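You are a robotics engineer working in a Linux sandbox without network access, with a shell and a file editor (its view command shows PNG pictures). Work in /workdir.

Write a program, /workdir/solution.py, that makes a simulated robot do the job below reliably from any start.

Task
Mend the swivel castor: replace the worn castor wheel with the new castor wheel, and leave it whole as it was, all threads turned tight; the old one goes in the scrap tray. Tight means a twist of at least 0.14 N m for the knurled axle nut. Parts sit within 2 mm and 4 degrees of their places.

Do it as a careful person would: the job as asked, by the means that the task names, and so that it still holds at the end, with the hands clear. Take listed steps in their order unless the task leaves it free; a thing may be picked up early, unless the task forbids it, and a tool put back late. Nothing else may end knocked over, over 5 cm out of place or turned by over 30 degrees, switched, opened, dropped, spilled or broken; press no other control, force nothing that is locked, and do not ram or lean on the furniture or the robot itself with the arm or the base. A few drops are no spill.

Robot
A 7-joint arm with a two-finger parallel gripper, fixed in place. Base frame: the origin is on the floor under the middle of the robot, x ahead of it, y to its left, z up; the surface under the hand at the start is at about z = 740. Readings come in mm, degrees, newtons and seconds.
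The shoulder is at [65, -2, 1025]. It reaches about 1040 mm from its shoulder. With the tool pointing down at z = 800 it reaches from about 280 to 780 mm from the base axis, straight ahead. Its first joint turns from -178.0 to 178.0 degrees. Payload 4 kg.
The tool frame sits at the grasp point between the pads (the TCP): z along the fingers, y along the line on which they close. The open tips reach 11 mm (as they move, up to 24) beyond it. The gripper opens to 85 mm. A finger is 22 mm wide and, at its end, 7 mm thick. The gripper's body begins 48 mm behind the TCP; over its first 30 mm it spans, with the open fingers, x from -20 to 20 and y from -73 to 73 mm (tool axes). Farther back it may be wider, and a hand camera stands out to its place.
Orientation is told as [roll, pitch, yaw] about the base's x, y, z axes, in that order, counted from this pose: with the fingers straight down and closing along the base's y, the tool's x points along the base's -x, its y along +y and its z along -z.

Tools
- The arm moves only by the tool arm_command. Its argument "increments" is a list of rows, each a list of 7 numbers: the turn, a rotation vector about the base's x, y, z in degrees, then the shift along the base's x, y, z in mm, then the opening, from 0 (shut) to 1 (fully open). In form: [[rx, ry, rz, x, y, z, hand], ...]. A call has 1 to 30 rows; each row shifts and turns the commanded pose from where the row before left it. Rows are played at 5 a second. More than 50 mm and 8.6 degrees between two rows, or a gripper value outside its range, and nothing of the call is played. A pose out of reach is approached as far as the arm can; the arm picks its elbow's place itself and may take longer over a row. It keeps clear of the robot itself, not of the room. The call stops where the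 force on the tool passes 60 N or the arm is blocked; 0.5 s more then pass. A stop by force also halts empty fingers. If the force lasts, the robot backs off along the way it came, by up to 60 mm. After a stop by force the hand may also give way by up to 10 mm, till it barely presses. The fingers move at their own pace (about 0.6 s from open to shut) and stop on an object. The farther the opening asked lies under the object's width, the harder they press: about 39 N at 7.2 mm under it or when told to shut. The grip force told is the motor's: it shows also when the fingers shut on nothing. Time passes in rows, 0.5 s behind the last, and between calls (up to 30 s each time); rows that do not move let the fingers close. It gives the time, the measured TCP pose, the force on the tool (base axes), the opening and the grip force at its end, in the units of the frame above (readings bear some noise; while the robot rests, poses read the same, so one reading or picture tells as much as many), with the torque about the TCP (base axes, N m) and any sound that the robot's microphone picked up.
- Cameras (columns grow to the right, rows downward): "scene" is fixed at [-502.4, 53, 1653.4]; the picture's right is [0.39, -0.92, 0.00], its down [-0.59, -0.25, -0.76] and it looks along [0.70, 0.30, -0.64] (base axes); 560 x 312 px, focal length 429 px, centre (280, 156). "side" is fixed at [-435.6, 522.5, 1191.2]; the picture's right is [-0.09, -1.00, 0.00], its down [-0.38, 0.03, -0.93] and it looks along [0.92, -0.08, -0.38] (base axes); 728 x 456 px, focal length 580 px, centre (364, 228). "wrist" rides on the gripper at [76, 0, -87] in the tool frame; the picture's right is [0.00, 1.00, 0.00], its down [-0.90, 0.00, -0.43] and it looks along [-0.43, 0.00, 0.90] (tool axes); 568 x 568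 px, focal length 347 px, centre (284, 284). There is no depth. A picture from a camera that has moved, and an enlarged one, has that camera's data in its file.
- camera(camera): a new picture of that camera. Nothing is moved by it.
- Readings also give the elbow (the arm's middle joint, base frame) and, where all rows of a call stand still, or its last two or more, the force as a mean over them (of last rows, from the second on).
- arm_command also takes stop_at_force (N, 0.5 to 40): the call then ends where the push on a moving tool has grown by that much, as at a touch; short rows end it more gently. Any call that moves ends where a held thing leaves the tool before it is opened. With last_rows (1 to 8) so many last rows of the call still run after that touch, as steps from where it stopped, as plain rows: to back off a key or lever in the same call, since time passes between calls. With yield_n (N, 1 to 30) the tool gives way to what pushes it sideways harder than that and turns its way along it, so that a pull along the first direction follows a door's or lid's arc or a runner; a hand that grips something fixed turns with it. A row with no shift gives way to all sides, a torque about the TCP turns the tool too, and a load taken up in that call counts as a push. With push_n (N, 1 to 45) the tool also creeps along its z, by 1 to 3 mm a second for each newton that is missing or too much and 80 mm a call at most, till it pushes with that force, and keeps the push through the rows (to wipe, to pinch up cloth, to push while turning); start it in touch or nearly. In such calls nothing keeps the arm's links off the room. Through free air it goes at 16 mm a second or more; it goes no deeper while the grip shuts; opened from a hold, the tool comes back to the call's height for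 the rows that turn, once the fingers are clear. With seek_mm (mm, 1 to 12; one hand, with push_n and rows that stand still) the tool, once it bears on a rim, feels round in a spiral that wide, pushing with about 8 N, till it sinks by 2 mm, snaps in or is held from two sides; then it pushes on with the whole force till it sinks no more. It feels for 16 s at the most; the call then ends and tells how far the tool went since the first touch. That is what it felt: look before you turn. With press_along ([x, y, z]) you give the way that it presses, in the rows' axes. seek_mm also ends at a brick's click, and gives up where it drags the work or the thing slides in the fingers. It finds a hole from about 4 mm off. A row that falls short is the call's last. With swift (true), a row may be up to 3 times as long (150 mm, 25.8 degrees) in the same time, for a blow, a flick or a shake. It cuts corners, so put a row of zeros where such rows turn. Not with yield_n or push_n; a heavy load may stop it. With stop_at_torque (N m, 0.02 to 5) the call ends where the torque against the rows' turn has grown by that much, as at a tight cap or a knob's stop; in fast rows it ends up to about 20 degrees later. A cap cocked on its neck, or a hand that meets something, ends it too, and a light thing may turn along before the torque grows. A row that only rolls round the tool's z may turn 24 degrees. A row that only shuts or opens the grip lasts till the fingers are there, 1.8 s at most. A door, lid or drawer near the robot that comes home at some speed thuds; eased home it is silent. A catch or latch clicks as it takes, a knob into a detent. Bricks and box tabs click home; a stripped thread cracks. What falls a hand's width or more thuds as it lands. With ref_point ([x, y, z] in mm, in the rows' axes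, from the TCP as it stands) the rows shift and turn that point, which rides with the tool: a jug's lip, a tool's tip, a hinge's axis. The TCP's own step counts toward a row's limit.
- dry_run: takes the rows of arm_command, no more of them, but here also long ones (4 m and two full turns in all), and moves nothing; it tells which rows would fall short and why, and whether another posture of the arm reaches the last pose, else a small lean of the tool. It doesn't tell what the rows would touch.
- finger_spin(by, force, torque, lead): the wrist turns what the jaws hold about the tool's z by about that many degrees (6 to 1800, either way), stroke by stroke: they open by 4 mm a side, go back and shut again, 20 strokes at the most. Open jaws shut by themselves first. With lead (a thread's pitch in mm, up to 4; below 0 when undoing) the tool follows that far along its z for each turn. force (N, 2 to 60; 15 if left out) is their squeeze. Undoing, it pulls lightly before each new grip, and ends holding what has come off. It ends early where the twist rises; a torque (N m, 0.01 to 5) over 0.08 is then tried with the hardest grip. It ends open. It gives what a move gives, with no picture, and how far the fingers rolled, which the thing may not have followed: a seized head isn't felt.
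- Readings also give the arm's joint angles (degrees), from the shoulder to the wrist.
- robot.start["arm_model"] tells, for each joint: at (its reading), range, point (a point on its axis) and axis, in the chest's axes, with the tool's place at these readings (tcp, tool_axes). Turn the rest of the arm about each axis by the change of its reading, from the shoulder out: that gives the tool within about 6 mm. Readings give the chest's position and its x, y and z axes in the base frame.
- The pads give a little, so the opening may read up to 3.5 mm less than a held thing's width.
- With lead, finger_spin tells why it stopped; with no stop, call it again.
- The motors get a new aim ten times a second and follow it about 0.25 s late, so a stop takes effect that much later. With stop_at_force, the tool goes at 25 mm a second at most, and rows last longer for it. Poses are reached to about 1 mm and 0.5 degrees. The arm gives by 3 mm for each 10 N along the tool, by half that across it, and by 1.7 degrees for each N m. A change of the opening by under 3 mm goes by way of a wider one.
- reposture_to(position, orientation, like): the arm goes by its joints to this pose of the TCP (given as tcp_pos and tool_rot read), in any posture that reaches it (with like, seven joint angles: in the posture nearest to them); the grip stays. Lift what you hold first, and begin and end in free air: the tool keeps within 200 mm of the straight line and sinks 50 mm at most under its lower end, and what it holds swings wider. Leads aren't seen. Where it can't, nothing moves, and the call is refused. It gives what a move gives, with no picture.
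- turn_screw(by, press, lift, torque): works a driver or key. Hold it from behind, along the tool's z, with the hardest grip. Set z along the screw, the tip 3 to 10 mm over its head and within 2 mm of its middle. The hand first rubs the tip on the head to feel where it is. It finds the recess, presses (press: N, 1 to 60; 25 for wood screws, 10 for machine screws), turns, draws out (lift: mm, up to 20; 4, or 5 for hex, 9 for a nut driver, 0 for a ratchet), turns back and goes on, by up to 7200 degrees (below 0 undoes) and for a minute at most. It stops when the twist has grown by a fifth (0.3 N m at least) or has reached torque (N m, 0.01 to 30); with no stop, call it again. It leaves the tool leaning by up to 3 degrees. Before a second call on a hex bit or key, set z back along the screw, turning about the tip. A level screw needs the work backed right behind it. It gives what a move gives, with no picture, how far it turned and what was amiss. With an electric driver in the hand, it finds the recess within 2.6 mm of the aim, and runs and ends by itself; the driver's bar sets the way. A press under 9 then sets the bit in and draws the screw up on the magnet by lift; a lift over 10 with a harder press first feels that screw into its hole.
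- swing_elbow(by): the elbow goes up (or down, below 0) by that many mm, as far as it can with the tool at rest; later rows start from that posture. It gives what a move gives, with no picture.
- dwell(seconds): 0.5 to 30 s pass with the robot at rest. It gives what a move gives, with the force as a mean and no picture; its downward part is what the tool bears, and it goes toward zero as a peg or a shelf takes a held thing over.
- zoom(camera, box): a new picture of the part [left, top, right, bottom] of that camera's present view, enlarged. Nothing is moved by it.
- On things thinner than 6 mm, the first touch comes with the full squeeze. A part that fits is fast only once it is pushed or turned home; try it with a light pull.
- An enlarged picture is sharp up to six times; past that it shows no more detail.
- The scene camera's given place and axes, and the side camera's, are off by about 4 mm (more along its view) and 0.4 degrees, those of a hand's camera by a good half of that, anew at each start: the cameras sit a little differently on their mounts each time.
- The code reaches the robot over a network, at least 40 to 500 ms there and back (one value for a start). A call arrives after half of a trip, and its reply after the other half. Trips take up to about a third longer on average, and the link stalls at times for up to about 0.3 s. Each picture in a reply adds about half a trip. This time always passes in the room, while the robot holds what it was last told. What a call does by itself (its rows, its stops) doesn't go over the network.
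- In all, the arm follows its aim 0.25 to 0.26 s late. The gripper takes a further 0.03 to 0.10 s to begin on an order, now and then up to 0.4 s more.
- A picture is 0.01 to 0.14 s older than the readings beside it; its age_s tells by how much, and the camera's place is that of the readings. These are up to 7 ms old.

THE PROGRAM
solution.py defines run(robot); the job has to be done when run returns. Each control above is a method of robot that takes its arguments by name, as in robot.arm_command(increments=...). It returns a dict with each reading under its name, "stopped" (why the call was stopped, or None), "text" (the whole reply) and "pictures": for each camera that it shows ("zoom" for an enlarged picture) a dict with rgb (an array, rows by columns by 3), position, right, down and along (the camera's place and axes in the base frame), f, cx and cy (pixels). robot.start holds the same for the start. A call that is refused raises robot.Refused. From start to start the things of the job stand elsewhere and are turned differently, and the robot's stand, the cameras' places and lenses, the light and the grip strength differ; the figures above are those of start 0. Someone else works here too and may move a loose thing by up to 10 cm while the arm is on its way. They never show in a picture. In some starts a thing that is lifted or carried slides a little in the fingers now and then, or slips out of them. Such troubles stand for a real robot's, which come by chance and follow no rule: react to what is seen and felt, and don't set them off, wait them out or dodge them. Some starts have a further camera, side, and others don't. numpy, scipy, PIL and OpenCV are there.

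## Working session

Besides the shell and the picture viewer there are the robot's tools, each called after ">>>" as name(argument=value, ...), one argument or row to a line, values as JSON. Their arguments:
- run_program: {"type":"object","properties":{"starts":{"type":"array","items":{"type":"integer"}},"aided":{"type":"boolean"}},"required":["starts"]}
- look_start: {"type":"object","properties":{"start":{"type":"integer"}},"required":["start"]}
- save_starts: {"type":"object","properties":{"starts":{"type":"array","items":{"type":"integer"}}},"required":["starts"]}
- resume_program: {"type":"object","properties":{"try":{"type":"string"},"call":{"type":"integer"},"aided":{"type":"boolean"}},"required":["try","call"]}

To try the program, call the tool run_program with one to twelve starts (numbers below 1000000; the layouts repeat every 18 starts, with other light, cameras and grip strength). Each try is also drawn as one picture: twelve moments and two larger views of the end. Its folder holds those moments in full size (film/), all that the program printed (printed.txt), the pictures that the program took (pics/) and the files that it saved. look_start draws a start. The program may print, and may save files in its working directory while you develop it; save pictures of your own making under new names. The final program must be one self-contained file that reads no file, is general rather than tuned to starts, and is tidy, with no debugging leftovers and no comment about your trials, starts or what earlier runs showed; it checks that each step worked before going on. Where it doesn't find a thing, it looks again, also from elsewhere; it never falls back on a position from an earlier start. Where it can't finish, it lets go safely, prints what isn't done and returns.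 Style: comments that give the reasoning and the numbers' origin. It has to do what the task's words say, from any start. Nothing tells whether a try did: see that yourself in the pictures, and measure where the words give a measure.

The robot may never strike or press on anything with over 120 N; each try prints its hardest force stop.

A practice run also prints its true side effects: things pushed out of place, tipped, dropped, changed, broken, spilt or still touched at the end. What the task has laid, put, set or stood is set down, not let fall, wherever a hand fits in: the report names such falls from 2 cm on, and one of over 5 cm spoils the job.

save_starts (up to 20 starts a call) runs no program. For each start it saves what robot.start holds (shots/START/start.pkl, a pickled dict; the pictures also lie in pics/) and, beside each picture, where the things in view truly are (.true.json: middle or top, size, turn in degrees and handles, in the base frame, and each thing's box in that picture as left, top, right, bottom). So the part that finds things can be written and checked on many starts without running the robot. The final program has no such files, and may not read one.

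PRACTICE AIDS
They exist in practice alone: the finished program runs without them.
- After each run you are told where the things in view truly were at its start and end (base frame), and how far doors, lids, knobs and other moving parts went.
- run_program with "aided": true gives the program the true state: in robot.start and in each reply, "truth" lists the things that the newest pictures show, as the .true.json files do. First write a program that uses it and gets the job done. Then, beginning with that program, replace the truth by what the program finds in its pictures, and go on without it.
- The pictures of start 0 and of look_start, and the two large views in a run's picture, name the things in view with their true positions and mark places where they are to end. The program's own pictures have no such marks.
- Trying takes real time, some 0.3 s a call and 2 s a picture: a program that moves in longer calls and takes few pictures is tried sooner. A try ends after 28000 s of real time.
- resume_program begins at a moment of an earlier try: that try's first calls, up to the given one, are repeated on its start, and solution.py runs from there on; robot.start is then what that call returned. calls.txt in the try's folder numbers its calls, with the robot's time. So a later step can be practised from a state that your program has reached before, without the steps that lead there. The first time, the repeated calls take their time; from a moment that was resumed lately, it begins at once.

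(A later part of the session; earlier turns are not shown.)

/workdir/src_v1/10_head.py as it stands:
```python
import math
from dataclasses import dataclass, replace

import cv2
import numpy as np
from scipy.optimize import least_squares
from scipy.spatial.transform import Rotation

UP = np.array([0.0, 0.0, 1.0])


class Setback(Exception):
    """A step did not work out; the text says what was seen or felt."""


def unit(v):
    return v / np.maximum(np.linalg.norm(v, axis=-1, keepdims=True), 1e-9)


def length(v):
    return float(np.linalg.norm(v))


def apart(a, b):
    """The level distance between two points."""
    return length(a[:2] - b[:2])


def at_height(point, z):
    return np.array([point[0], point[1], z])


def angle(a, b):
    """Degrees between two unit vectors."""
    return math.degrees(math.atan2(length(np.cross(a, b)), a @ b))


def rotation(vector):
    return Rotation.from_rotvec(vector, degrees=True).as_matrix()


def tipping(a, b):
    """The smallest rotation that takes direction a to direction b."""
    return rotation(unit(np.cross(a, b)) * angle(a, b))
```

```bash
cd /workdir && ls && cat build.sh && wc -l src/*.py && cat src/00_doc.py src/10_head.py src/20_parts.py src/25_hand.py
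```

```text
L.sh
a1.py
build.sh
cal.pkl
dev.py
drop.py
ds.py
e1.py
e2.py
e3.py
e4.py
e5.py
e6.py
ed.py
final.py
model.pkl
mont.py
pics
runs
rv.py
shots
solution.py
src
src_v1
start0
t1.py
t10.py
t11.py
t12.py
t13.py
t14.py
t15.py
t2.py
t3.py
t4.py
t5.py
t6.py
t7.py
t8.py
t9.py
v0.py
x1.py
xlib.py
#!/bin/bash
cd /workdir; cat src/[0-9]*.py > final.py
if [ "$1" = final ]; then cp final.py solution.py; else cat final.py dev.py $2 > solution.py; fi
python -c "import solution" && wc -l final.py
   13 src/00_doc.py
   48 src/10_head.py
  108 src/20_parts.py
  138 src/25_hand.py
  274 src/30_vision.py
   67 src/40_colour.py
  191 src/50_arm.py
  554 src/60_job.py
 1393 total
"""Mends the swivel castor: the worn wheel goes to the scrap tray, the new one takes its place.

The castor lies on its side with the axle upright, so its parts form a stack: wheel, bearing,
thread guard, knurled nut, hub cap. They come off from the top, wait on bare spots of the table
and go back in reverse order.

Colour only tells where to look. Poses come from fitting the parts' circular edges to enlarged
wrist pictures, after the wrist camera has been calibrated on the cap. Every step begins by
looking for its part and ends with a check, so a step that goes wrong (a part was moved, slid or
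fell) is simply begun again.

Units are mm, degrees, N and N m; positions are in the base frame.
"""
import math
from dataclasses import dataclass, replace
from functools import lru_cache
from itertools import product

import cv2
import numpy as np
from scipy.optimize import least_squares
from scipy.spatial.transform import Rotation

UP = np.array([0.0, 0.0, 1.0])


class Setback(Exception):
    """A step did not work out; the text says what was seen or felt."""


def unit(v):
    return v / np.maximum(np.linalg.norm(v, axis=-1, keepdims=True), 1e-9)


def length(v):
    return float(np.linalg.norm(v))


def apart(a, b):
    """The level distance between two points."""
    return length(a[:2] - b[:2])


def at_height(point, z):
    return np.array([point[0], point[1], z])


def angle(a, b):
    """Degrees between two unit vectors."""
    return math.degrees(math.atan2(length(np.cross(a, b)), a @ b))


def rotation(vector):
    return Rotation.from_rotvec(vector, degrees=True).as_matrix()


def tipping(a, b):
    """The smallest rotation that takes direction a to direction b."""
    return rotation(unit(np.cross(a, b)) * angle(a, b))


# ---------------------------------------------------------------------------- the things

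# Sizes are the things' own dimensions, measured in calibrated wrist pictures and by touch.
# A tint is (log red/green, log green/blue), which does not depend on brightness.
WOOD, YELLOW, GREY = (0.18, 0.37), (0.2, 1.15), (0.01, 0.05)
STATED_TABLE = 740.0        # only a first guess: the height is then measured by touch
CASTOR_HEIGHT = 85.8        # from the table to the top of the cap
AXLE_TIP = 6.5              # below the top of the cap
PLATE_HEIGHT, BRACKET_HEIGHT = 6.0, 62.0        # the castor's stand; the bracket is behind the wheel
TRAY_SIDE, TRAY_RIM, TRAY_FLOOR = 150.0, 32.0, 4.0

# A body consists of rings: (inner radius, outer radius, depth of top, depth of foot).
AXLE = ((0, 5, AXLE_TIP, 57), (0, 18, 57, CASTOR_HEIGHT))

# An edge is (radius, depth below the part's top, radius of its rounding, visible arc). Arcs are
# bearings from the side that faces the camera: a wall's foot shows only on the near side, and a
# rounded rim makes a sharp outline only on the far side.
ALL, NEAR, FAR = (0, 180), (0, 55), (90, 180)


@dataclass(frozen=True)
class Part:
    name: str
    body: tuple             # its first ring is the collar by which it is normally gripped
    bite: float             # how far the tips go down that collar: 1 to 2 mm short of its foot
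    opening: float          # of the jaws on their way down
    seat: float             # depth of its top below the cap's top when all is assembled
    tint: tuple
    face: float             # the radius at which its top shows that tint
    edges: tuple
    underside: tuple = ()   # its edges when it is turned over; none if both sides are alike

    @property
    def width(self):
        return 2 * self.body[0][1]

    @property
    def radius(self):
        return max(ring[1] for ring in self.body)

    @property
    def height(self):
        return max(ring[3] for ring in self.body)


CAP = Part("hub cap", body=((0, 17, 0, 17.4),), bite=15, opening=50, seat=0, tint=(0.85, -0.08), face=8,
           edges=((16.9, 3.45, 2.5, FAR), (17.0, 17.45, 0, NEAR)),
           underside=((16.9, 0, 0, ALL), (13.3, 0, 0, ALL), (16.9, 14, 2.5, NEAR)))
NUT = Part("axle nut", body=((0, 11.25, 0, 12),), bite=10.2, opening=40, seat=5.7, tint=(0.14, 0.75), face=8,
           edges=((10.8, 0.1, 0, (0, 110)), (10.85, 0.15, 0.5, (120, 180)), (4.9, 0, 0, ALL),
                  (4.3, 0.8, 0, (60, 180)), (11.5, 11.4, 0, NEAR)))
GUARD = Part("thread guard", body=((0, 17.5, 0, 8), (0, 36, 8, 10)), bite=6, opening=50, seat=17.9,
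             tint=GREY, face=11,
             edges=((4.5, 0.4, 0, ALL), (17.4, 1.25, 1, FAR), (17.4, 7.8, 0, NEAR),
                    (35.8, 9.8, 0, NEAR), (35.6, 8.3, 0, FAR)),
             underside=((35.7, 0, 0, ALL), (13.9, 0, 0, ALL), (4.5, 7.3, 0, ALL)))
BEARING = Part("bearing", body=((0, 13, 0, 7.5), (0, 10.2, 7.5, 13)), bite=7, opening=42, seat=20.8,
               tint=(0.62, 0.52), face=9.5,
               edges=((12.3, 0, 0, (0, 110)), (12.9, 0.75, 0, ALL), (10.9, 0, 0, ALL), (8.15, 0, 0, ALL),
                      (6.4, 0.6, 0, ALL), (12.9, 7.5, 0, NEAR)),
               underside=((9.3, 0, 0, ALL), (7.1, 0, 0, ALL), (6.4, 0.6, 0, (60, 180)), (10.2, 5.5, 0, NEAR),
                          (12.3, 5.4, 0, (0, 110)), (12.9, 12.3, 0, NEAR)))
NEW = Part("new wheel", body=((0, 17.25, 0, 28), (17.25, 36.8, 11, 17), (36.8, 50.5, 0, 28)),
           bite=10.2, opening=44, seat=28.7, tint=GREY, face=14,
           edges=((16.9, 0, 0, ALL), (11.3, 0, 0, ALL), (10.3, 1, 0, ALL), (17.4, 11, 0, NEAR),
                  (36.8, 0.2, 0, ALL), (39.8, 0.2, 0, ALL), (49.7, 6.5, 6, FAR), (49.7, 21.5, 6, NEAR)))
WORN = replace(NEW, name="worn wheel", tint=(0.08, 0.14))

# The whole castor shows its cap, and the wheel's rim and tyre outside the guard.
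CASTOR_EDGES = CAP.edges + tuple((radius, depth + WORN.seat, rounding, arc)
                                 for radius, depth, rounding, arc in WORN.edges if radius > GUARD.radius)


@dataclass
class Pose:
    top: np.ndarray         # the middle of the part's upper face
    axis: np.ndarray        # the normal of that face
    support: float = 0.0    # the share of the part's visible edges that the picture bears out

    @property
    def tilt(self):
        return angle(self.axis, UP)

    def middle(self, part):
        return self.top - part.height / 2 * self.axis

    def ring(self, radius, depth=0.0):
        """Points on a circle round the axis."""
        turns = np.radians(np.arange(0, 360, 10))
        return (self.top - depth * self.axis
                + radius * np.c_[np.cos(turns), np.sin(turns)] @ np.linalg.svd(self.axis[None])[2][1:])


def stature(part, axes):
    """How high the part's middle is above its lowest point, for one axis or many."""
    cos = axes[..., 2]
    return np.max([outer * np.sqrt(np.maximum(1 - cos ** 2, 0)) + (depth - part.height / 2) * cos
                   for _, outer, *depths in part.body for depth in depths], axis=0)


def depth_in(body, pose, points):
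    """How far points are inside a body; outside, this is negative."""
    depth = (pose.top - points) @ pose.axis
    radius = np.linalg.norm(points - pose.top + depth[:, None] * pose.axis, axis=1)
    return np.max([np.min([radius - (inner or -outer), outer - radius, depth - top, foot - depth], axis=0)
                   for inner, outer, top, foot in body], axis=0)


# ---------------------------------------------------------------------------- the robot's shape

# From the arm's model: the wrist lies 308 mm behind the TCP.
SHOULDER, UPPER_ARM, FOREARM, WRIST_BACK = np.array([60.0, 0.0, 1025.0]), 421.0, 314.0, 308.0
WRIST_REACH = UPPER_ARM + FOREARM
TOOL_DOWN = np.diag([-1.0, 1.0, -1.0])
FULL_OPENING = 85.0
MOST_LEAN = 55          # of the tool; the palm is then still 30 mm above the finger tips

# The wrist camera in the tool frame, as stated: its place, and right/down/along as columns.
WRIST_PLACE = np.array([75.7, 0.0, -86.5])
WRIST_AXES = np.array([[0.0, 1.0, 0.0], [-0.9032, 0.0, -0.4292], [-0.4292, 0.0, 0.9032]]).T


def tip_reach(opening):
    """How far the finger tips reach beyond the TCP. They ride on parallel links; links
    of 57.5 mm give the stated 11 mm when open and 24 mm when shut."""
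    return math.sqrt(57.5 ** 2 - (opening / 2 - 5.5) ** 2) - 33.45


def hand_blocks(opening):
    """Convex blocks round each finger's pad, its links and the palm. A block is a row of
    cross-sections, given as (half width along x, inner y, outer y, z) and returned as corners."""
    half, tip = opening / 2, tip_reach(opening)
    pad = [(8, half, half + 7.5, tip), (11.3, half, half + 8.5, tip - 3), (11.3, half, half + 8.5, tip - 38)]
    lower_link = [(7, half + 7, half + 14, tip - 6), (9, half + 7, half + 17, tip - 38)]
    upper_link = [(14, half + 9, half + 26, tip - 34), (20, half + 4, half + 42, tip - 55), (20, 22, 75, -52)]
    palm = [(21, 0, 75, -50), (38, 0, 75, -78)]
    return [np.array([[(sign * x, side * y, z) for sign in (-1, 1) for y in (inner, outer)]
                      for x, inner, outer, z in block])
            for side in (-1, 1) for block in (pad, lower_link, upper_link, palm)]


@lru_cache
def hand_points(opening):
    """Points (tool frame) all over the fingers, and some on the camera and up the wrist."""
    fingers = [np.linspace(a, b, 6).reshape(-1, 3)
               for block in hand_blocks(opening) for a, b in zip(block, block[1:])]
    camera = [(95, y, z) for y in (-45, 0, 45) for z in (-80, -105)]
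    wrist = [(x, y, z) for x in (-36, 36) for y in (-36, 36) for z in (-130, -220, -WRIST_BACK)]
    return np.vstack(fingers + [points[::3] * [0, 1, 1] for points in fingers] + [camera, wrist])


def azimuth(point):
    return math.degrees(math.atan2(point[1] - SHOULDER[1], point[0] - SHOULDER[0]))


def pointing_down(point, last_joint):
    """The upright tool pose over that point in which the last joint has about that angle."""
    return rotation(UP * (azimuth(point) - 180 + last_joint)) @ TOOL_DOWN


def lean_of(tool):
    return angle(-tool[:, 2], UP)


def straightened(tool):
    return tipping(-tool[:, 2], UP) @ tool


def within_reach(tcp, spare):
    """The nearest place at that height that the upright tool reaches with some mm to spare."""
    limit = math.sqrt((WRIST_REACH - spare) ** 2 - (tcp[2] + WRIST_BACK - SHOULDER[2]) ** 2)
    return at_height(SHOULDER + (tcp - SHOULDER) * min(1, limit / apart(tcp, SHOULDER)), tcp[2])


def comfortable(tcp, tool):
    """Whether, with the elbow up, the arm is neither stretched nor folded and the last two joints
    keep clear of their stops (117 and 175 degrees)."""
    reach = tcp - WRIST_BACK * tool[:, 2] - SHOULDER
    span = length(reach)
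    if not 300 < span < WRIST_REACH - 25:
        return False
    droop = math.degrees(math.acos((span ** 2 + FOREARM ** 2 - UPPER_ARM ** 2) / (2 * span * FOREARM)))
    forearm = rotation(unit(np.cross(UP, reach)) * droop) @ unit(reach)
    last_joint = math.degrees(math.atan2(forearm @ tool[:, 1], forearm @ tool[:, 0]))
    return 20 < angle(forearm, tool[:, 2]) < 105 and abs(last_joint) < 145


@dataclass
class Grip:
    tcp: np.ndarray
    tool: np.ndarray
    width: float            # of what is between the pads
    opening: float          # of the jaws before they shut, and after they let go
    cost: float
    plain: bool = False     # straight from above, on the collar of a part that stands upright


def stand_off(part):
    """How far the TCP is above the top of a part in the plain grip."""
    return tip_reach(part.width) - part.bite


def plain_grips(part, pose, upright):
    """The plain grip in all its turns, the less turned the cheaper."""
    return [Grip(pose.top + stand_off(part) * UP, rotation(turn * UP) @ upright, part.width, part.opening,
                 abs(turn) / 50, plain=True) for turn in range(-180, 180, 15) if not pose.tilt]


def askew_grips(part, pose):
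    """Grips across any diameter of the part, with the fingers at any slant to its axis. All cost
    more than a plain grip; lean, slant, a shallow bite and an off-centre one add to that. Slant
    beyond 90 degrees is dear, since it is what keeps the part from being stood upright."""
    level = unit(np.cross(UP, pose.axis) + [1e-3, 0, 0])
    grips = []
    for turn, slant in product(range(0, 360, 15), range(0, 360, 5)):
        across = rotation(turn * pose.axis) @ level
        along = rotation(slant * across) @ -pose.axis
        tool = Rotation.from_matrix(np.c_[np.cross(across, along), across, along]).as_matrix()
        if lean_of(tool) > MOST_LEAN or abs(across[2]) > 0.35:
            continue
        slant = min(slant, 360 - slant)
        cost = 25 + 0.2 * lean_of(tool) + 0.1 * slant + max(slant - 90, 0) + 30 * abs(across[2])
        for (inner, outer, top, foot), past, aside in product(part.body, (2, 4, 7, 10), (-5, 0, 5)):
            if not inner:
                # The pads meet the ring at most 6 mm down; the tips go `past` that point.
                contact = pose.top - min((top + foot) / 2, top + 6) * pose.axis
                tcp = contact + tool @ [aside, 0, past - tip_reach(2 * outer)]
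                opening = min(2 * outer + part.opening - part.width, FULL_OPENING)
                grips.append(Grip(tcp, tool, 2 * outer, opening, cost + 30 / past + abs(aside) / 2))
    return grips


def placings(part, pose, grip, spot):
    """Ways to put a part, so gripped, on the spot: the more upright it ends, the cheaper."""
    middle, axis = (pose.middle(part) - grip.tcp) @ grip.tool, pose.axis @ grip.tool
    options = []
    for turn, lean in product(range(0, 360, 15), range(-MOST_LEAN, MOST_LEAN + 1, 5)):
        tool = rotation(turn * UP) @ straightened(grip.tool) @ rotation([0, lean, 0])
        tcp = spot + stature(part, tool @ axis) * UP - tool @ middle
        # Where a finger tip would land first, the part has that far to fall.
        fall = max(spot[2] - (tcp + hand_blocks(grip.width)[0] @ tool.T)[..., 2].min(), 0)
        cost = angle(tool @ axis, UP) + 0.2 * abs(lean) + 3 * fall + min(turn, 360 - turn) / 50
        options.append(replace(grip, tcp=tcp + fall * UP, tool=tool, cost=cost))
    return options
```

```bash
cd /workdir && cat src/30_vision.py src/40_colour.py
```

```text
# ---------------------------------------------------------------------------- pictures

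EDGE_BINS = 8           # edge directions that are told apart
CELL = 2.0              # mm per cell of a plan
TINT_SLACK = 0.15       # what light and camera leave of an error in a tint


def tint_error(tints, tint):
    """How far tints are from the given one, which glare may pale and shade may deepen by 30 %.
    Strong tints vary more than greys do, so their errors count less."""
    tint = np.array(tint)
    depth = np.clip(tints @ tint / (tint @ tint), 0.7, 1.3)
    return np.linalg.norm(tints - depth[..., None] * tint, axis=-1) / (1 + length(tint))


class View:
    """A picture and the camera that took it."""

    def __init__(self, picture):
        self.rgb = np.asarray(picture["rgb"], np.uint8)
        self.f = float(picture["f"])
        self.centre = np.array([picture["cx"], picture["cy"]], float)
        self.place = np.array(picture["position"], float)
        self.axes = np.array([picture["right"], picture["down"], picture["along"]], float).T
        self.clear = np.ones(self.rgb.shape[:2], np.uint8)      # 0 where the hand is in the way
        self.cast = np.zeros(2)
        self._slopes = self._gaps = None

    def project(self, points):
        local = (points - self.place) @ self.axes
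        return self.centre + self.f * local[..., :2] / np.maximum(local[..., 2:], 1.0)

    def scale(self, point):
        """Pixels per mm at that point."""
        return self.f / max((point - self.place) @ self.axes[:, 2], 1.0)

    def pixels(self, uv):
        """Rows and columns of picture points, and which of them can be seen."""
        height, width = self.clear.shape
        u, v = np.rint(uv[..., 0]).astype(int), np.rint(uv[..., 1]).astype(int)
        col, row = np.clip(u, 2, width - 3), np.clip(v, 2, height - 3)
        return row, col, (u == col) & (v == row) & (self.clear[row, col] > 0)

    def hide(self, points):
        """Marks the convex body with these corners as being in the way."""
        cv2.fillConvexPoly(self.clear, cv2.convexHull(self.project(points).astype(np.int32)), 0)

    def tints(self, points):
        """The tints that show at these points, and which of the points can be seen."""
        row, col, seen = self.pixels(self.project(points))
        tone = np.log(cv2.GaussianBlur(self.rgb.astype(np.float32), (0, 0), 0.8)[row, col] + 8)
        return tone[..., :2] - tone[..., 1:] - self.cast, seen

    def slopes(self):
        """Gradients of log colour (an edge in shade counts like one in light), and the least
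        slope that stands out from the grain."""
        if self._slopes is None:
            tone = cv2.GaussianBlur(np.log(self.rgb.astype(np.float32) + 25), (0, 0), 1.2)
            gx, gy = cv2.Sobel(tone, -1, 1, 0) / 8, cv2.Sobel(tone, -1, 0, 1) / 8
            grain = np.percentile(np.sqrt((gx ** 2 + gy ** 2).sum(-1)), 35)
            self._slopes = gx, gy, max(0.010, 3 * float(grain))
        return self._slopes

    def gaps(self):
        """For each direction, every pixel's distance to the next edge of about that direction."""
        if self._gaps is None:
            gx, gy, least = self.slopes()
            edges = cv2.Canny((gx * 1e4).astype(np.int16), (gy * 1e4).astype(np.int16),
                              least * 6e3, least * 1e4, L2gradient=True) > 0
            across = np.arctan2(2 * (gx * gy).sum(-1), (gx ** 2 - gy ** 2).sum(-1)) / 2
            self._gaps = np.empty((EDGE_BINS,) + edges.shape, np.float32)
            for k in range(EDGE_BINS):
                alike = np.abs(np.sin(across - k * math.pi / EDGE_BINS)) < 0.4
                others = ~(edges & alike & (self.clear > 0))
                self._gaps[k] = cv2.distanceTransform(others.astype(np.uint8), cv2.DIST_L2, 3)
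        return self._gaps

    def snap(self, uv, normal, reach):
        """Moves points along their normals to a strong, near edge; tells which found one."""
        gx, gy, least = self.slopes()
        steps = np.arange(-reach - 0.5, reach + 0.75, 0.5)
        grid = (uv[:, None] + steps[:, None] * normal[:, None]).astype(np.float32)
        gx, gy = (cv2.remap(g, grid, None, cv2.INTER_LINEAR) for g in (gx, gy))
        nx, ny = normal[:, None, :1], normal[:, None, 1:]
        slope = np.linalg.norm(gx * nx + gy * ny, axis=-1)
        askew = np.linalg.norm(gx * ny - gy * nx, axis=-1)[:, 1:-1]
        mid = slope[:, 1:-1]
        peak = (mid >= slope[:, :-2]) & (mid > slope[:, 2:]) & (mid > least) & (askew < 0.5 * mid)
        merit = peak * np.sqrt(mid) * np.exp(-0.5 * (steps[1:-1] / (0.6 * reach)) ** 2)
        each, best = np.arange(len(uv)), merit.argmax(1)
        a, b, c = (slope[each, best + k] for k in range(3))
        shift = steps[best + 1] + 0.25 * (a - c) / np.minimum(a - 2 * b + c, -1e-9)
        found = (merit[each, best] > 0) & self.pixels(uv)[2]
        return uv + np.where(found, shift, 0)[:, None] * normal, found


class WristView(View):
    """A wrist picture. Its camera is placed from the tool's pose and the mount's measured
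    error, because the place given with the picture is a few mm off."""

    def __init__(self, picture, tcp, tool, opening, mount):
        super().__init__(picture)
        self.tcp, self.tool, self.stated_f = tcp, tool, self.f
        self.remount(mount)
        for block in hand_blocks(opening):
            self.hide(tcp + block.reshape(-1, 3) @ tool.T)

    def remount(self, mount):
        """mount: the camera's shift (mm) and turn (degrees) from its stated place, in tool axes,
        and the error of its focal length (per cent)."""
        self.f = self.stated_f * (1 + mount[6] / 100)
        self.place = self.tcp + self.tool @ (WRIST_PLACE + mount[:3])
        self.axes = self.tool @ rotation(mount[3:6]) @ WRIST_AXES


# ---------------------------------------------------------------------------- poses from edges

def edge_points(edges, step):
    """Rows of (radius, depth, rounding, bearing, straight?), every `step` degrees along the edges."""
    return np.array([(radius, depth, rounding, math.radians(bearing), False)
                     for radius, depth, rounding, (first, last) in edges
                     for bearing in np.arange(step / 2 - 180, 180, step)
                     if first <= abs(bearing) <= last])


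def outline(view, points, top, axis):
    """Where edge points show in the picture, and their normals there, for one pose or many."""
    radius, depth, rounding, bearing, straight = (column[:, None] for column in points.T)
    top, axis = top[..., None, :], axis[..., None, :]
    aside = unit(np.cross(axis, view.place - top))
    near = np.cross(aside, axis)
    along = np.cos(bearing) * aside - np.sin(bearing) * near
    spot = top + (radius - rounding) * (np.cos(bearing) * near + np.sin(bearing) * aside) - depth * axis
    # A rounded edge shows where the line of sight grazes it.
    spot = spot + rounding * unit(np.cross(along, view.place - spot))
    uv = view.project(spot)
    run = unit(view.project(spot + 0.1 * np.where(straight, axis, along)) - uv)
    return uv, np.stack([-run[..., 1], run[..., 0]], -1)


def misses(view, points, tops, axes, slack):
    """For each pose and point: 0 if it lies on an edge of the picture, 1 if none is within `slack`
    pixels, 0.5 if it can't be seen; and whether it can be seen."""
    uv, normal = outline(view, points, tops, axes)
    row, col, seen = view.pixels(uv)
    direction = np.rint(np.arctan2(normal[..., 1], normal[..., 0]) * EDGE_BINS / math.pi)
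    gap = view.gaps()[direction.astype(int) % EDGE_BINS, row, col]
    return np.where(seen, np.minimum(gap / slack, 1), 0.5), seen


def misfit(view, points, tops, axes, slack):
    return misses(view, points, tops, axes, slack)[0].mean(-1)


def polish(view, edges, pose, freedoms):
    """Least squares on sub-pixel edges. Of x, y, z and two tilts, the first `freedoms` may change."""
    points = edge_points(edges, 4)
    sideways = np.linalg.svd(pose.axis[None])[2][1:]

    def posed(x):
        x = np.pad(x, (0, 5 - freedoms))
        return pose.top + x[:3], unit(pose.axis + np.radians(x[3:]) @ sideways)

    def errors(x):
        return ((outline(view, points, *posed(x))[0] - target) * normal).sum(1)[found]

    x, scale = np.zeros(freedoms), view.scale(pose.top)
    for reach in (0.6, 0.4, 0.3):
        uv, normal = outline(view, points, *posed(x))
        target, found = view.snap(uv, normal, max(2.0, reach * scale))
        if found.sum() < 20:
            return Pose(pose.top, pose.axis)
        x = least_squares(errors, x, loss="cauchy", f_scale=0.7).x
    hits = np.sum(np.abs(errors(x)) < max(0.9, 0.15 * scale))
    return Pose(*posed(x), hits / max(view.pixels(uv)[2].sum(), 0.5 * len(points)))


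def fit(view, edges, guess, shift, rise=0.0, lean=0.0):
    """The pose that best explains the picture's edges: up to `shift` mm beside the guess, `rise`
    mm along the line of sight and `lean` degrees off its axis. Random poses are scored and
    the best ones bred in ever finer steps, since concentric edges give many false optima."""
    rng = np.random.default_rng(0)
    points, scale, level = edge_points(edges, 15), view.scale(guess.top), not (rise or lean)
    sight = unit(view.place - guess.top)

    def vary(tops, axes, copies, shift, rise, lean):
        count = (len(tops), copies)
        move = rng.uniform(-1, 1, count + (3,)) * [shift, shift, 0]
        move += rng.uniform(-rise, rise, count + (1,)) * sight
        tip = rng.uniform(-1, 1, count + (3,)) * math.tan(math.radians(lean))
        move[:, 0] = tip[:, 0] = 0                  # the parent stays in the race
        return tops[:, None] + move, unit(axes[:, None] + np.cross(tip, axes[:, None]))

    size = points[:, 0].max()
    slack = max(1.2, shift / 10) if level else max(2.0, size / 10)
    tops, axes = (a[0] for a in vary(guess.top[None], guess.axis[None],
                                     1500 if level else 4000, shift, rise, lean))
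    cost = misfit(view, points, tops, axes, slack * scale)
    for keep in (12, 6, 3) if level else (40, 28, 18, 12, 8, 6, 5):
        best = np.argsort(cost)[:keep]
        # Steps in depth and lean that move the outline about as far as the sideways steps do.
        step = 0.6 * slack
        tops, axes = vary(tops[best], axes[best], 40, step, min(rise, step * view.f / scale / size),
                          min(lean, math.degrees(1.5 * step / size)))
        cost = misfit(view, points, tops, axes, max(slack * scale, 2.0))
        each, best = np.arange(keep), cost.argmin(1)
        tops, axes, cost = tops[each, best], axes[each, best], cost[each, best]
        slack *= 0.55 if level else 0.72
    freedoms = 5 if lean else 3 if rise else 2
    poses = [polish(view, edges, Pose(tops[k], axes[k]), freedoms) for k in np.argsort(cost)[:3]]
    return max(poses, key=lambda pose: pose.support)


@lru_cache
def both_sides(part):
    """Edge points of the part as seen from above and from below, each with its straight flanks."""
    radius, top, foot = max(ring[1:] for ring in part.body)
    depths = np.linspace(top, foot, 4 + round(6 * (foot - top) / radius))[2:-2]
    return [np.vstack([edge_points(edges, 15)]
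                      + [(radius, depth, 0, side * math.pi / 2, True) for depth in flank for side in (-1, 1)])
            for edges, flank in ((part.edges, depths), (part.underside or part.edges, part.height - depths))]


def evidence(views, part, middles, axes, slack):
    """For each pose, how many of the part's edge points the views bear out, and how many show."""
    hits, shown = np.zeros((2, len(axes)))
    for view, (sign, points) in product(views, zip((1, -1), both_sides(part))):
        facing = sign * (unit(view.place - middles) * axes).sum(1)
        these = facing > 0
        normals = sign * axes[these]
        miss, seen = misses(view, points, middles[these] + part.height / 2 * normals, normals,
                            max(slack * view.scale(middles[0]), 2.5))
        # The inner circles of a face fade out as it turns edge-on.
        fade = np.clip(4 * facing[these, None] - 0.5, 0, 1)
        weight = seen * np.where(points[:, 0] < 0.85 * part.radius, fade, 1)
        hits[these] += (weight * (1 - miss ** 2)).sum(1)
        shown[these] += weight.sum(1)
    return hits, shown


def fit_fallen(views, part, places, ground):
    """The part's pose, whichever way up it lies, with its middle near one of the places and none
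    of it below the ground. Upright, overturned, rolling and leaning poses are bred apart, since
    the coarse scores of such different outlines can't be compared."""
    rng = np.random.default_rng(0)

    def score(middles, axes, slack):
        hits, shown = evidence(views, part, middles, axes, slack)
        return hits / (shown + 10) * (middles[:, 2] - stature(part, axes) > ground - 3 - slack)

    anyhow = unit(rng.normal(size=(round(600 * part.radius), 3)))
    winners = []
    for axes in (np.tile(UP, (2500, 1)), np.tile(-UP, (2500, 1)), unit(anyhow[:6000] * [1, 1, 0]), anyhow):
        slack = max(3.0, part.radius / 6)
        middles = rng.choice(places, len(axes))
        middles[:, 2] = np.maximum(middles[:, 2], ground + stature(part, axes))
        merit = score(middles, axes, slack)
        for keep in (60, 40, 25, 16, 10, 6, 4, 3, 3, 3):
            best, step = np.argsort(-merit)[:keep], rng.uniform(-0.6, 0.6, (2, keep, 30, 3)) * slack
            step[:, :, 0] = 0                       # the parent stays in the race
            middles = middles[best, None] + step[0] * [1, 1, 2]
            axes = unit(axes[best, None] + step[1] * 1.5 / part.radius)
            merit = score(middles.reshape(-1, 3), axes.reshape(-1, 3), max(slack, 0.8)).reshape(keep, -1)
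            each, best = np.arange(keep), merit.argmax(1)
            middles, axes, merit = middles[each, best], axes[each, best], merit[each, best]
            slack *= 0.72
        winners.append((middles[merit.argmax()], axes[merit.argmax()]))
    middles, axes = np.array(winners).swapaxes(0, 1)
    hits, shown = evidence(views, part, middles, axes, 0.8)
    best = np.argmax(hits - 0.5 * shown)            # of two poses that fit, the one that explains more
    axis = -axes[best] if axes[best, 2] < 0 and not part.underside else axes[best]
    return Pose(middles[best] + part.height / 2 * axis, axis, hits[best] / (shown[best] + 10))


# ---------------------------------------------------------------------------- places from colour

def disc(radius):
    span = np.arange(-int(radius), int(radius) + 1)
    return (np.hypot(*np.meshgrid(span, span)) <= radius).astype(np.float32)


def sums(values, kernel):
    return cv2.filter2D(values.astype(np.float32), -1, kernel, borderType=cv2.BORDER_CONSTANT)


def plan(centre, half):
    """A level square grid of points; a picture sampled at them is a view from straight above."""
    span = np.arange(-half, half + 1, CELL)
    return centre + np.dstack([*np.meshgrid(span, span), np.zeros((len(span), len(span)))])


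def colour_cast(views, centre):
    """A camera's error of tint. Round the castor, wood is what shows most."""
    samples = [view.tints(plan(centre, 160)) for view in views]
    tints = np.vstack([tints[seen] + view.cast for view, (tints, seen) in zip(views, samples)])
    wood = np.median(tints, 0)
    for _ in range(3):
        wood = np.median(tints[np.linalg.norm(tints - wood, axis=1) < TINT_SLACK], 0)
    return wood - WOOD


def peaks(score, points, spacing, least, count):
    """The points of the highest separate maxima, best first."""
    found = []
    while len(found) < count and score.max() > least:
        found.append(points[np.unravel_index(score.argmax(), score.shape)])
        score = np.where(np.linalg.norm(points - found[-1], axis=-1) < spacing, least, score)
    return found


def blobs(view, tint, radius, points, allowed=True):
    """The points of a plan that show a patch of that tint and radius."""
    tints, seen = view.tints(points)
    off = tint_error(tints, tint)
    mine = seen & (off < TINT_SLACK) & (off < tint_error(tints, WOOD))
    inner, outer = disc(radius / CELL), disc((radius + 12) / CELL)
    inside = sums(mine, inner)
    around = (sums(mine, outer) - inside) / (outer.sum() - inner.sum())
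    return peaks(allowed * (inside / inner.sum() - around), points, 1.5 * radius, 0.08, 3)


def find_tray(views, centre, half):
    """The middle of the square that covers most yellow and least else; hidden parts don't count."""
    points, votes = plan(centre, half), 0
    for view in views:
        tints, seen = view.tints(points)
        off = tint_error(tints, YELLOW)
        votes = votes + seen * np.where((off < TINT_SLACK) & (off < tint_error(tints, WOOD)), 1, -1)
    x, y = plan(np.zeros(3), 108)[..., :2].T           # 108 mm holds the half diagonal
    squares = [np.maximum(abs(x * math.cos(a) + y * math.sin(a)), abs(y * math.cos(a) - x * math.sin(a)))
               < TRAY_SIDE / 2 for a in np.radians(np.arange(0, 90, 5))]
    score = np.max([sums(np.sign(votes), square / square.sum()) for square in squares], axis=0)
    found = peaks(score, points, TRAY_SIDE, 0.15, 1)
    return found[0] if found else None


def clearance(free):
    """Each plan cell's distance to the next cell that isn't free."""
    return cv2.distanceTransform(np.pad(free, 1).astype(np.uint8), cv2.DIST_L2, 5)[1:-1, 1:-1] * CELL
```

```bash
cd /workdir && cat src/50_arm.py; cat dev.py drop.py
```

```text
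# ---------------------------------------------------------------------------- arm and cameras

class Arm:
    """Moves to absolute poses. Rows are steps from the commanded pose, which is never told and
    differs from the measured one by up to 3 mm, so it is estimated with a small Kalman filter."""

    def __init__(self, robot):
        self.robot = robot
        self.held, self.held_width = None, 0.0
        self.read(robot.start)
        self.reset_aim()
        self.hand = min(self.opening / FULL_OPENING, 1.0)

    def read(self, reply):
        self.reply = reply
        self.tcp = np.array(reply["tcp_pos"], float)
        self.tool = Rotation.from_euler("xyz", reply["tool_rot"], degrees=True).as_matrix() @ TOOL_DOWN
        self.opening = reply["gripper_width"]
        self.last_joint = reply["joint angles"][6]

    def reset_aim(self):
        self.aim, self.aim_tool, self.variance = self.tcp, self.tool, 25.0

    def check_hold(self):
        """The pads give by up to 3.5 mm; jaws that are further shut have lost the part."""
        if self.held and self.opening < self.held_width - 4:
            part, self.held = self.held, None
            raise Setback(f"the {part.name} has left the fingers")

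    def rows(self, start, end, speed):
        """The rows for a straight move between two poses, each a TCP and a tool orientation."""
        shift = end[0] - start[0]
        turn = Rotation.from_matrix(end[1] @ start[1].T).as_rotvec(degrees=True)
        if abs(turn[2]) > 30 and abs(self.last_joint + turn[2] - azimuth(end[0]) + azimuth(start[0])) > 180:
            turn *= 1 - 360 / length(turn)          # the short way would pass the last joint's stop
        count = max(1, math.ceil(5 * length(shift) / speed), math.ceil(length(turn) / 8))
        return [[float(v) for v in (*turn / count, *shift / count, self.hand)]] * count

    def move(self, tcp, tool=None, speed=200, force=None, over=None):
        """Goes to the pose: straight, or up to the height `over`, across and down. With `force` it
        goes slowly, ends at a touch and tells if there was one."""
        tool = self.aim_tool if tool is None else tool
        path = [(self.aim, self.aim_tool), (tcp, tool)]
        if over is not None and apart(self.aim, tcp) > 20:
            # Each corner comes twice, for a row of rest that keeps the arm from cutting it.
            corners = [(within_reach(at_height(p, max(p[2], over)), 5), r) for p, r in path]
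            path[1:1] = [corners[0], corners[0], corners[1], corners[1]]
        speed, guard = (min(speed, 25), {"stop_at_force": force}) if force else (speed, {})
        rows = [row for leg in zip(path, path[1:]) for row in self.rows(*leg, speed)]
        for done in range(0, len(rows), 30):
            self.read(self.robot.arm_command(increments=rows[done:done + 30], **guard))
            stop = self.reply["stopped"]
            if stop or "out of reach" in self.reply["text"]:
                self.reset_aim()
                if "left the tool" in self.reply["text"]:
                    self.rest()
                self.check_hold()
                if stop and force:
                    return True
                raise Setback(f"the arm stopped short: {stop or 'out of reach'}")
        self.aim, self.aim_tool = tcp, tool
        if length(self.reply["contact_force"]) < 6:         # a loaded arm is bent off its aim
            # Slow moves end about 0.35 mm from their aim, quick ones about 1.2 mm.
            gain = self.variance / (self.variance + (0.12 if force else 1.5))
            self.variance = self.variance * (1 - gain) + 0.02
            self.aim = tcp + gain * (self.tcp - tcp)
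            off = Rotation.from_matrix(self.tool @ tool.T).as_rotvec(degrees=True)
            self.aim_tool = rotation(gain * off) @ tool
        self.check_hold()
        if not force:
            self.raise_elbow()
        return False

    def raise_elbow(self):
        """Left alone, the elbow swings out about as far as the wrist goes sideways, and a wall may
        stand there."""
        sideways = unit(np.cross(UP, self.tcp - WRIST_BACK * self.tool[:, 2] - SHOULDER))
        if abs((self.reply["elbow"] - SHOULDER) @ sideways) > 70:
            self.read(self.robot.swing_elbow(by=300))

    def lean(self, tcp, tool):
        """A move that changes the tool's lean, in steps between which the elbow is raised."""
        for left in range(1 + int(angle(self.aim_tool[:, 2], tool[:, 2]) / 15), 0, -1):
            turn = Rotation.from_matrix(tool @ self.aim_tool.T).as_rotvec(degrees=True)
            self.move(self.aim + (tcp - self.aim) / left, rotation(turn / left) @ self.aim_tool)

    def travel(self, tcp, tool):
        """Goes to a pose, leaning or not, high over the table; it turns and crosses while upright."""
        self.rise(tcp[2])
        self.move(within_reach(tcp, 15), straightened(tool))
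        self.lean(tcp, tool)

    def settle(self, tcp, tool=None):
        """Feels its way to a nearby pose, to within the 1 mm that the parts' chamfers take up."""
        for _ in range(4):
            if self.move(tcp, tool, force=6):
                raise Setback("the hand met something")
            if length(self.tcp - tcp) < 0.8 and self.variance < 0.1:
                return

    def rise(self, z):
        """Ends upright, and at least that high."""
        above = at_height(self.aim, max(self.aim[2], z))
        if lean_of(self.aim_tool) > 5:
            self.move(above, speed=100)
            self.lean(within_reach(above, 15), straightened(self.aim_tool))
        elif self.aim[2] < z - 3:
            self.move(within_reach(above, 5))

    def jaws(self, opening):
        self.hand = opening / FULL_OPENING
        self.read(self.robot.arm_command(increments=[[0.0] * 6 + [self.hand]] * 3))
        if self.reply["stopped"]:
            self.reset_aim()

    def rest(self):
        """Waits till the arm has stopped creeping, so that the readings hold for a picture."""
        for _ in range(4):
            before = self.tcp
            self.read(self.robot.dwell(seconds=0.5))
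            if length(self.tcp - before) < 0.25:
                return

    def spin(self, by, **how):
        """Turns the nut; tells why that ended, if it ended early."""
        self.read(self.robot.finger_spin(by=by, **how))
        self.reset_aim()
        self.hand = min(self.opening / FULL_OPENING, 1.0)
        return self.reply["stopped"] or ""

    def twist(self, by):
        """Turns the hand clockwise, as seen from above, and tells the torque that opposes it."""
        rows = [[0, 0, -by, 0, 0, 0, self.hand]] + [[0, 0, 0, 0, 0, 0, self.hand]] * 2
        self.read(self.robot.arm_command(increments=rows))
        self.aim_tool = rotation(-by * UP) @ self.aim_tool
        return self.reply["torque"][2]


class Eyes:
    def __init__(self, robot, arm):
        self.robot, self.arm = robot, arm
        self.mount = np.zeros(7)
        self.frames = robot.start["pictures"]
        self.cast = np.zeros(2)

    def view(self, camera, picture):
        if camera != "wrist":
            return View(picture)
        view = WristView(picture, self.arm.tcp, self.arm.tool, self.arm.opening, self.mount)
        view.cast = self.cast
        return view

    def picture(self, camera="wrist"):
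        self.arm.rest()
        return self.view(camera, self.robot.camera(camera=camera)["pictures"][camera])

    def close_up(self, point, half, camera="wrist"):
        """An enlarged picture that spans `half` mm to each side of the point."""
        self.arm.rest()
        frame = self.view(camera, self.frames[camera])
        size = np.array(frame.clear.shape[::-1])
        span = size * np.clip(2 * half * frame.scale(point) / size.min(), 1 / 6, 1)     # sharp up to 6 times
        corner = np.clip(frame.project(point) - span / 2, 0, size - span)
        box = [int(round(v)) for v in (*corner, *(corner + span))]
        return self.view(camera, self.robot.zoom(camera=camera, box=box)["pictures"]["zoom"])

    def calibrate(self, views, top, felt=False):
        """Finds the wrist camera's mount and the cap's place such that all views agree, and returns
        that place. Pictures alone can't tell the camera's height from the cap's; a felt one can."""
        def errors(x):
            rows = [x[:3] / 2.5, x[3:6] / 0.25,         # the stated errors of the mount
                    [x[6] / 0.5, (x[9] - top[2]) / (0.05 if felt else 30)]]
            for view, pixel, scale in zip(views, pixels, scales):
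                view.remount(x[:7])
                # A fit and the arm's reading are good to about 0.15 mm sideways and 0.2 % in size.
                rows += [(view.project(x[7:]) - pixel) / scale / 0.15, [(view.scale(x[7:]) / scale - 1) / 0.002]]
            return np.concatenate(rows)

        x = np.r_[self.mount, top]
        for shift in (12, 2):
            # The cap marks the axle; the wheel has play on it, but being larger it tells the size.
            castors = [fit(view, CASTOR_EDGES, Pose(x[7:], UP), shift, shift) for view in views]
            scales = [view.scale(castor.top) for view, castor in zip(views, castors)]
            pixels = [view.project(fit(view, CAP.edges, castor, 1).top) for view, castor in zip(views, castors)]
            x = least_squares(errors, x, loss="soft_l1", f_scale=2.0).x
        if np.percentile(np.abs(errors(x)), 80) > 3:
            raise Setback("the views of the cap don't agree")
        self.mount = x[:7]
        return x[7:]




# ======== DEV ONLY
import json as _json, time as _time, traceback as _tb, pickle as _pk
np.set_printoptions(precision=2, suppress=True, linewidth=200)
_LOG=[]; _T={}; _META=[]
def _log(*a): _LOG.append(' '.join(str(x) for x in a))
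_SKIP=("joints allow a turn about the tool's z of",'clock','tcp_pos','tool_rot','contact_force','torque','gripper_width','finger_force','joint angles','elbow','chest position','chest axes','mean force')
_N={'hub cap':'hub cap','axle nut':'knurled axle nut','thread guard':'thread guard','bearing':'wheel bearing','worn wheel':'worn castor wheel','new wheel':'new castor wheel'}
def _do(s,name,k): return getattr(s.r,name)(**k)
class _Proxy:
    def __init__(s,r): s.r=r; s.start=r.start; s.Refused=r.Refused; s.n=0; s.ff=0; s.last=r.start
    def __getattr__(s,name):
        def call(**k):
            import sys
            f=sys._getframe(1); who=[]
            while f and f.f_code.co_name not in('succeeds','run'): who.append(f.f_code.co_name); f=f.f_back
            r=_do(s,name,k); s.n+=1
            for t in r.get('truth') or []: _T[t['name']]=t
            who='<'.join(w for w in who if w[0]!='<')
            if 'tcp_pos' in r:
                s.last=r; s.ff=max(s.ff,r['finger_force'])
                extra=[l[:150] for l in r['text'].split('\n') if l.split(':')[0] not in _SKIP]
                _log(s.n,who,r['clock'],r['tcp_pos'],r['tool_rot'],'F',r.get('mean force',r['contact_force']),'Tz',r['torque'][2],'w',r['gripper_width'],r['finger_force'],'j7',r['joint angles'][6],'E',np.round(r['elbow'][:2]).astype(int),extra or '')
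            elif r.get('pictures'):
                for cam,c in r['pictures'].items():
                    _META.append(dict({a:(v.tolist() if hasattr(v,'tolist') else v) for a,v in c.items() if a!='rgb'},n=s.n,who=who,cam=k.get('camera'),tcp=s.last['tcp_pos'],rot=s.last['tool_rot'],w=s.last['gripper_width'],truth=r.get('truth'),text=r['text'][:200]))
                _log(s.n,who,name,k)
            else: _log(s.n,who,name,r['text'][:300])
            return r
        return call
_sight=sight
def sight(view,part,guess,*a,**k):
    p=_sight(view,part,guess,*a,**k); t=_T.get(_N[part.name],{}); q=_FIT[0]
    _log('      sight',part.name,a,'OK' if p else 'no','sup %.2f'%q.support,q.top,'tilt %.1f'%q.tilt,'| truth',t.get('centre'),t.get('foot_top_z'),t.get('tilt'))
    return p
_fit=fit; _FIT=[None]
def fit(view,edges,*a,**k):
    p=_FIT[0]=_fit(view,edges,*a,**k)
    if edges is CASTOR_EDGES: _log('      castor %.2f'%p.support,p.top)
    return p
_ft=find_tray
def find_tray(*a):
    p=_ft(*a); _log('      tray',p,_T.get('castor scrap',{}).get('top')); return p
_cal=Eyes.calibrate
def _c(s,*a,**k):
    p=_cal(s,*a,**k); _log('      cal',p,s.mount,_T.get('hub cap',{}).get('centre')); return p
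Eyes.calibrate=_c
_J=[]; _ji=Job.__init__
def _i(s,r): _J.append(s); _ji(s,r)
Job.__init__=_i
_print=print
_P=[]
def print(*a):
    _log('PRINT',*a); t=' '.join(map(str,a))
    t=t.split(': ',1)[1][:70] if t.startswith('Trying') else t[:45] if t.startswith('Not done') else 'DONE' if 'is mended' in t else t
    if 'left the fingers' in t and _P and _P[-1].startswith('DROP') or t in _P[-2:]: return
    _P.append(t); _print(t)
_ff=fit_fallen
def fit_fallen(views,part,places,ground):
    t0=_time.time(); p=_ff(views,part,places,ground); t=_T.get(_N[part.name],{})
    _META[-1]['fallen']=dict(part=part.name,places=places[:3000].round(1).tolist())
    _log('      fallen',part.name,'sup %.2f'%p.support,p.middle(part),'tilt %.0f'%p.tilt,'| truth',t.get('centre'),t.get('tilt'),'%.0fs'%(_time.time()-t0)); return p
_b=Job.best
def _best(s,part,grips):
    g=_b(s,part,grips)
    if g and (g.cost>0 or not g.plain): _log('      grip',g.plain,g.tcp,'z',g.tool[:,2],'x',g.tool[:,0],'lean %.0f w %.0f cost %.1f crowd %.1f'%(lean_of(g.tool),g.width,g.cost,s.crowding(part,g)))
    return g
Job.best=_best
_run=run
def run(robot):
    p=_Proxy(robot)
    try: _run(p)
    except Exception: print(_tb.format_exc()[-700:])
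    finally:
        open('log.txt','w').write('\n'.join(_LOG)+'\n'); j=_J[0]
        _json.dump(dict(pics=_META,mount=j.eyes.mount.tolist(),cast=j.eyes.cast.tolist(),top=j.top.tolist()),open('meta2.json','w'))
        if j.relief is not None: cv2.imwrite('map.png',(j.relief*2).astype(np.uint8))
        _print('calls',p.n,'clock',p.last['clock'],'grip',p.ff)

# ---- DEV: lets parts go at random moments, to exercise the recoveries
_D=dict(held=None,left=None,rng=None,p=0.6,n={},done=[])
def _do(s,name,k):
    arm=_J[0].arm
    if _D['rng'] is None: _D['rng']=np.random.default_rng(int(_time.time()*1e6)%2**32)
    rng=_D['rng']
    if arm.held is not _D['held']:
        _D['held']=arm.held; _D['left']=None
        if arm.held:
            import sys
            f=sys._getframe(1)
            while f.f_code.co_name!='succeeds': f=f.f_back
            key=f.f_locals['name']
            if key not in _D['n'] and rng.random()<_D['p']: _D['left']=rng.uniform(*_D.get('range',(0,75))); _D['key']=key
            _D['n'][key]=1
    if name=='arm_command' and arm.held and _D['left'] is not None:
        rows=[list(r) for r in k['increments']]; p=arm.aim.copy()
        for i,r in enumerate(rows):
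            q=p+r[3:6]; a,b=apart(p,_J[0].top)-_D['left'],apart(q,_J[0].top)-_D['left']; p=q
            if a*b<=0:
                part=arm.held; _D['left']=None
                rows=(rows+[[0.0]*7 for _ in range(4)])[:i+3]
                for r in rows[i:]: r[6]=(part.width+10)/85
                s.r.arm_command(increments=rows[:30])
                r=dict(s.r.arm_command(increments=[[0.0]*7]*6)); r['stopped']='the held thing left the tool'; r['text']+='\nstopped: the held thing left the tool'
                s.r.dwell(seconds=2)
                t=[t for c in s.start['pictures'] for t in _pic(s,c) if t['name']==_N[part.name]]
                t=t[0] if t else None
                print('DROP',_D['key'],t and 'r %.0f z %s tilt %s'%(apart(np.array(t['centre']),_J[0].top),t['foot_top_z'],t['tilt']))
                return r
    return getattr(s.r,name)(**k)
def _pic(s,c): return s.camera(camera=c).get('truth') or []
```

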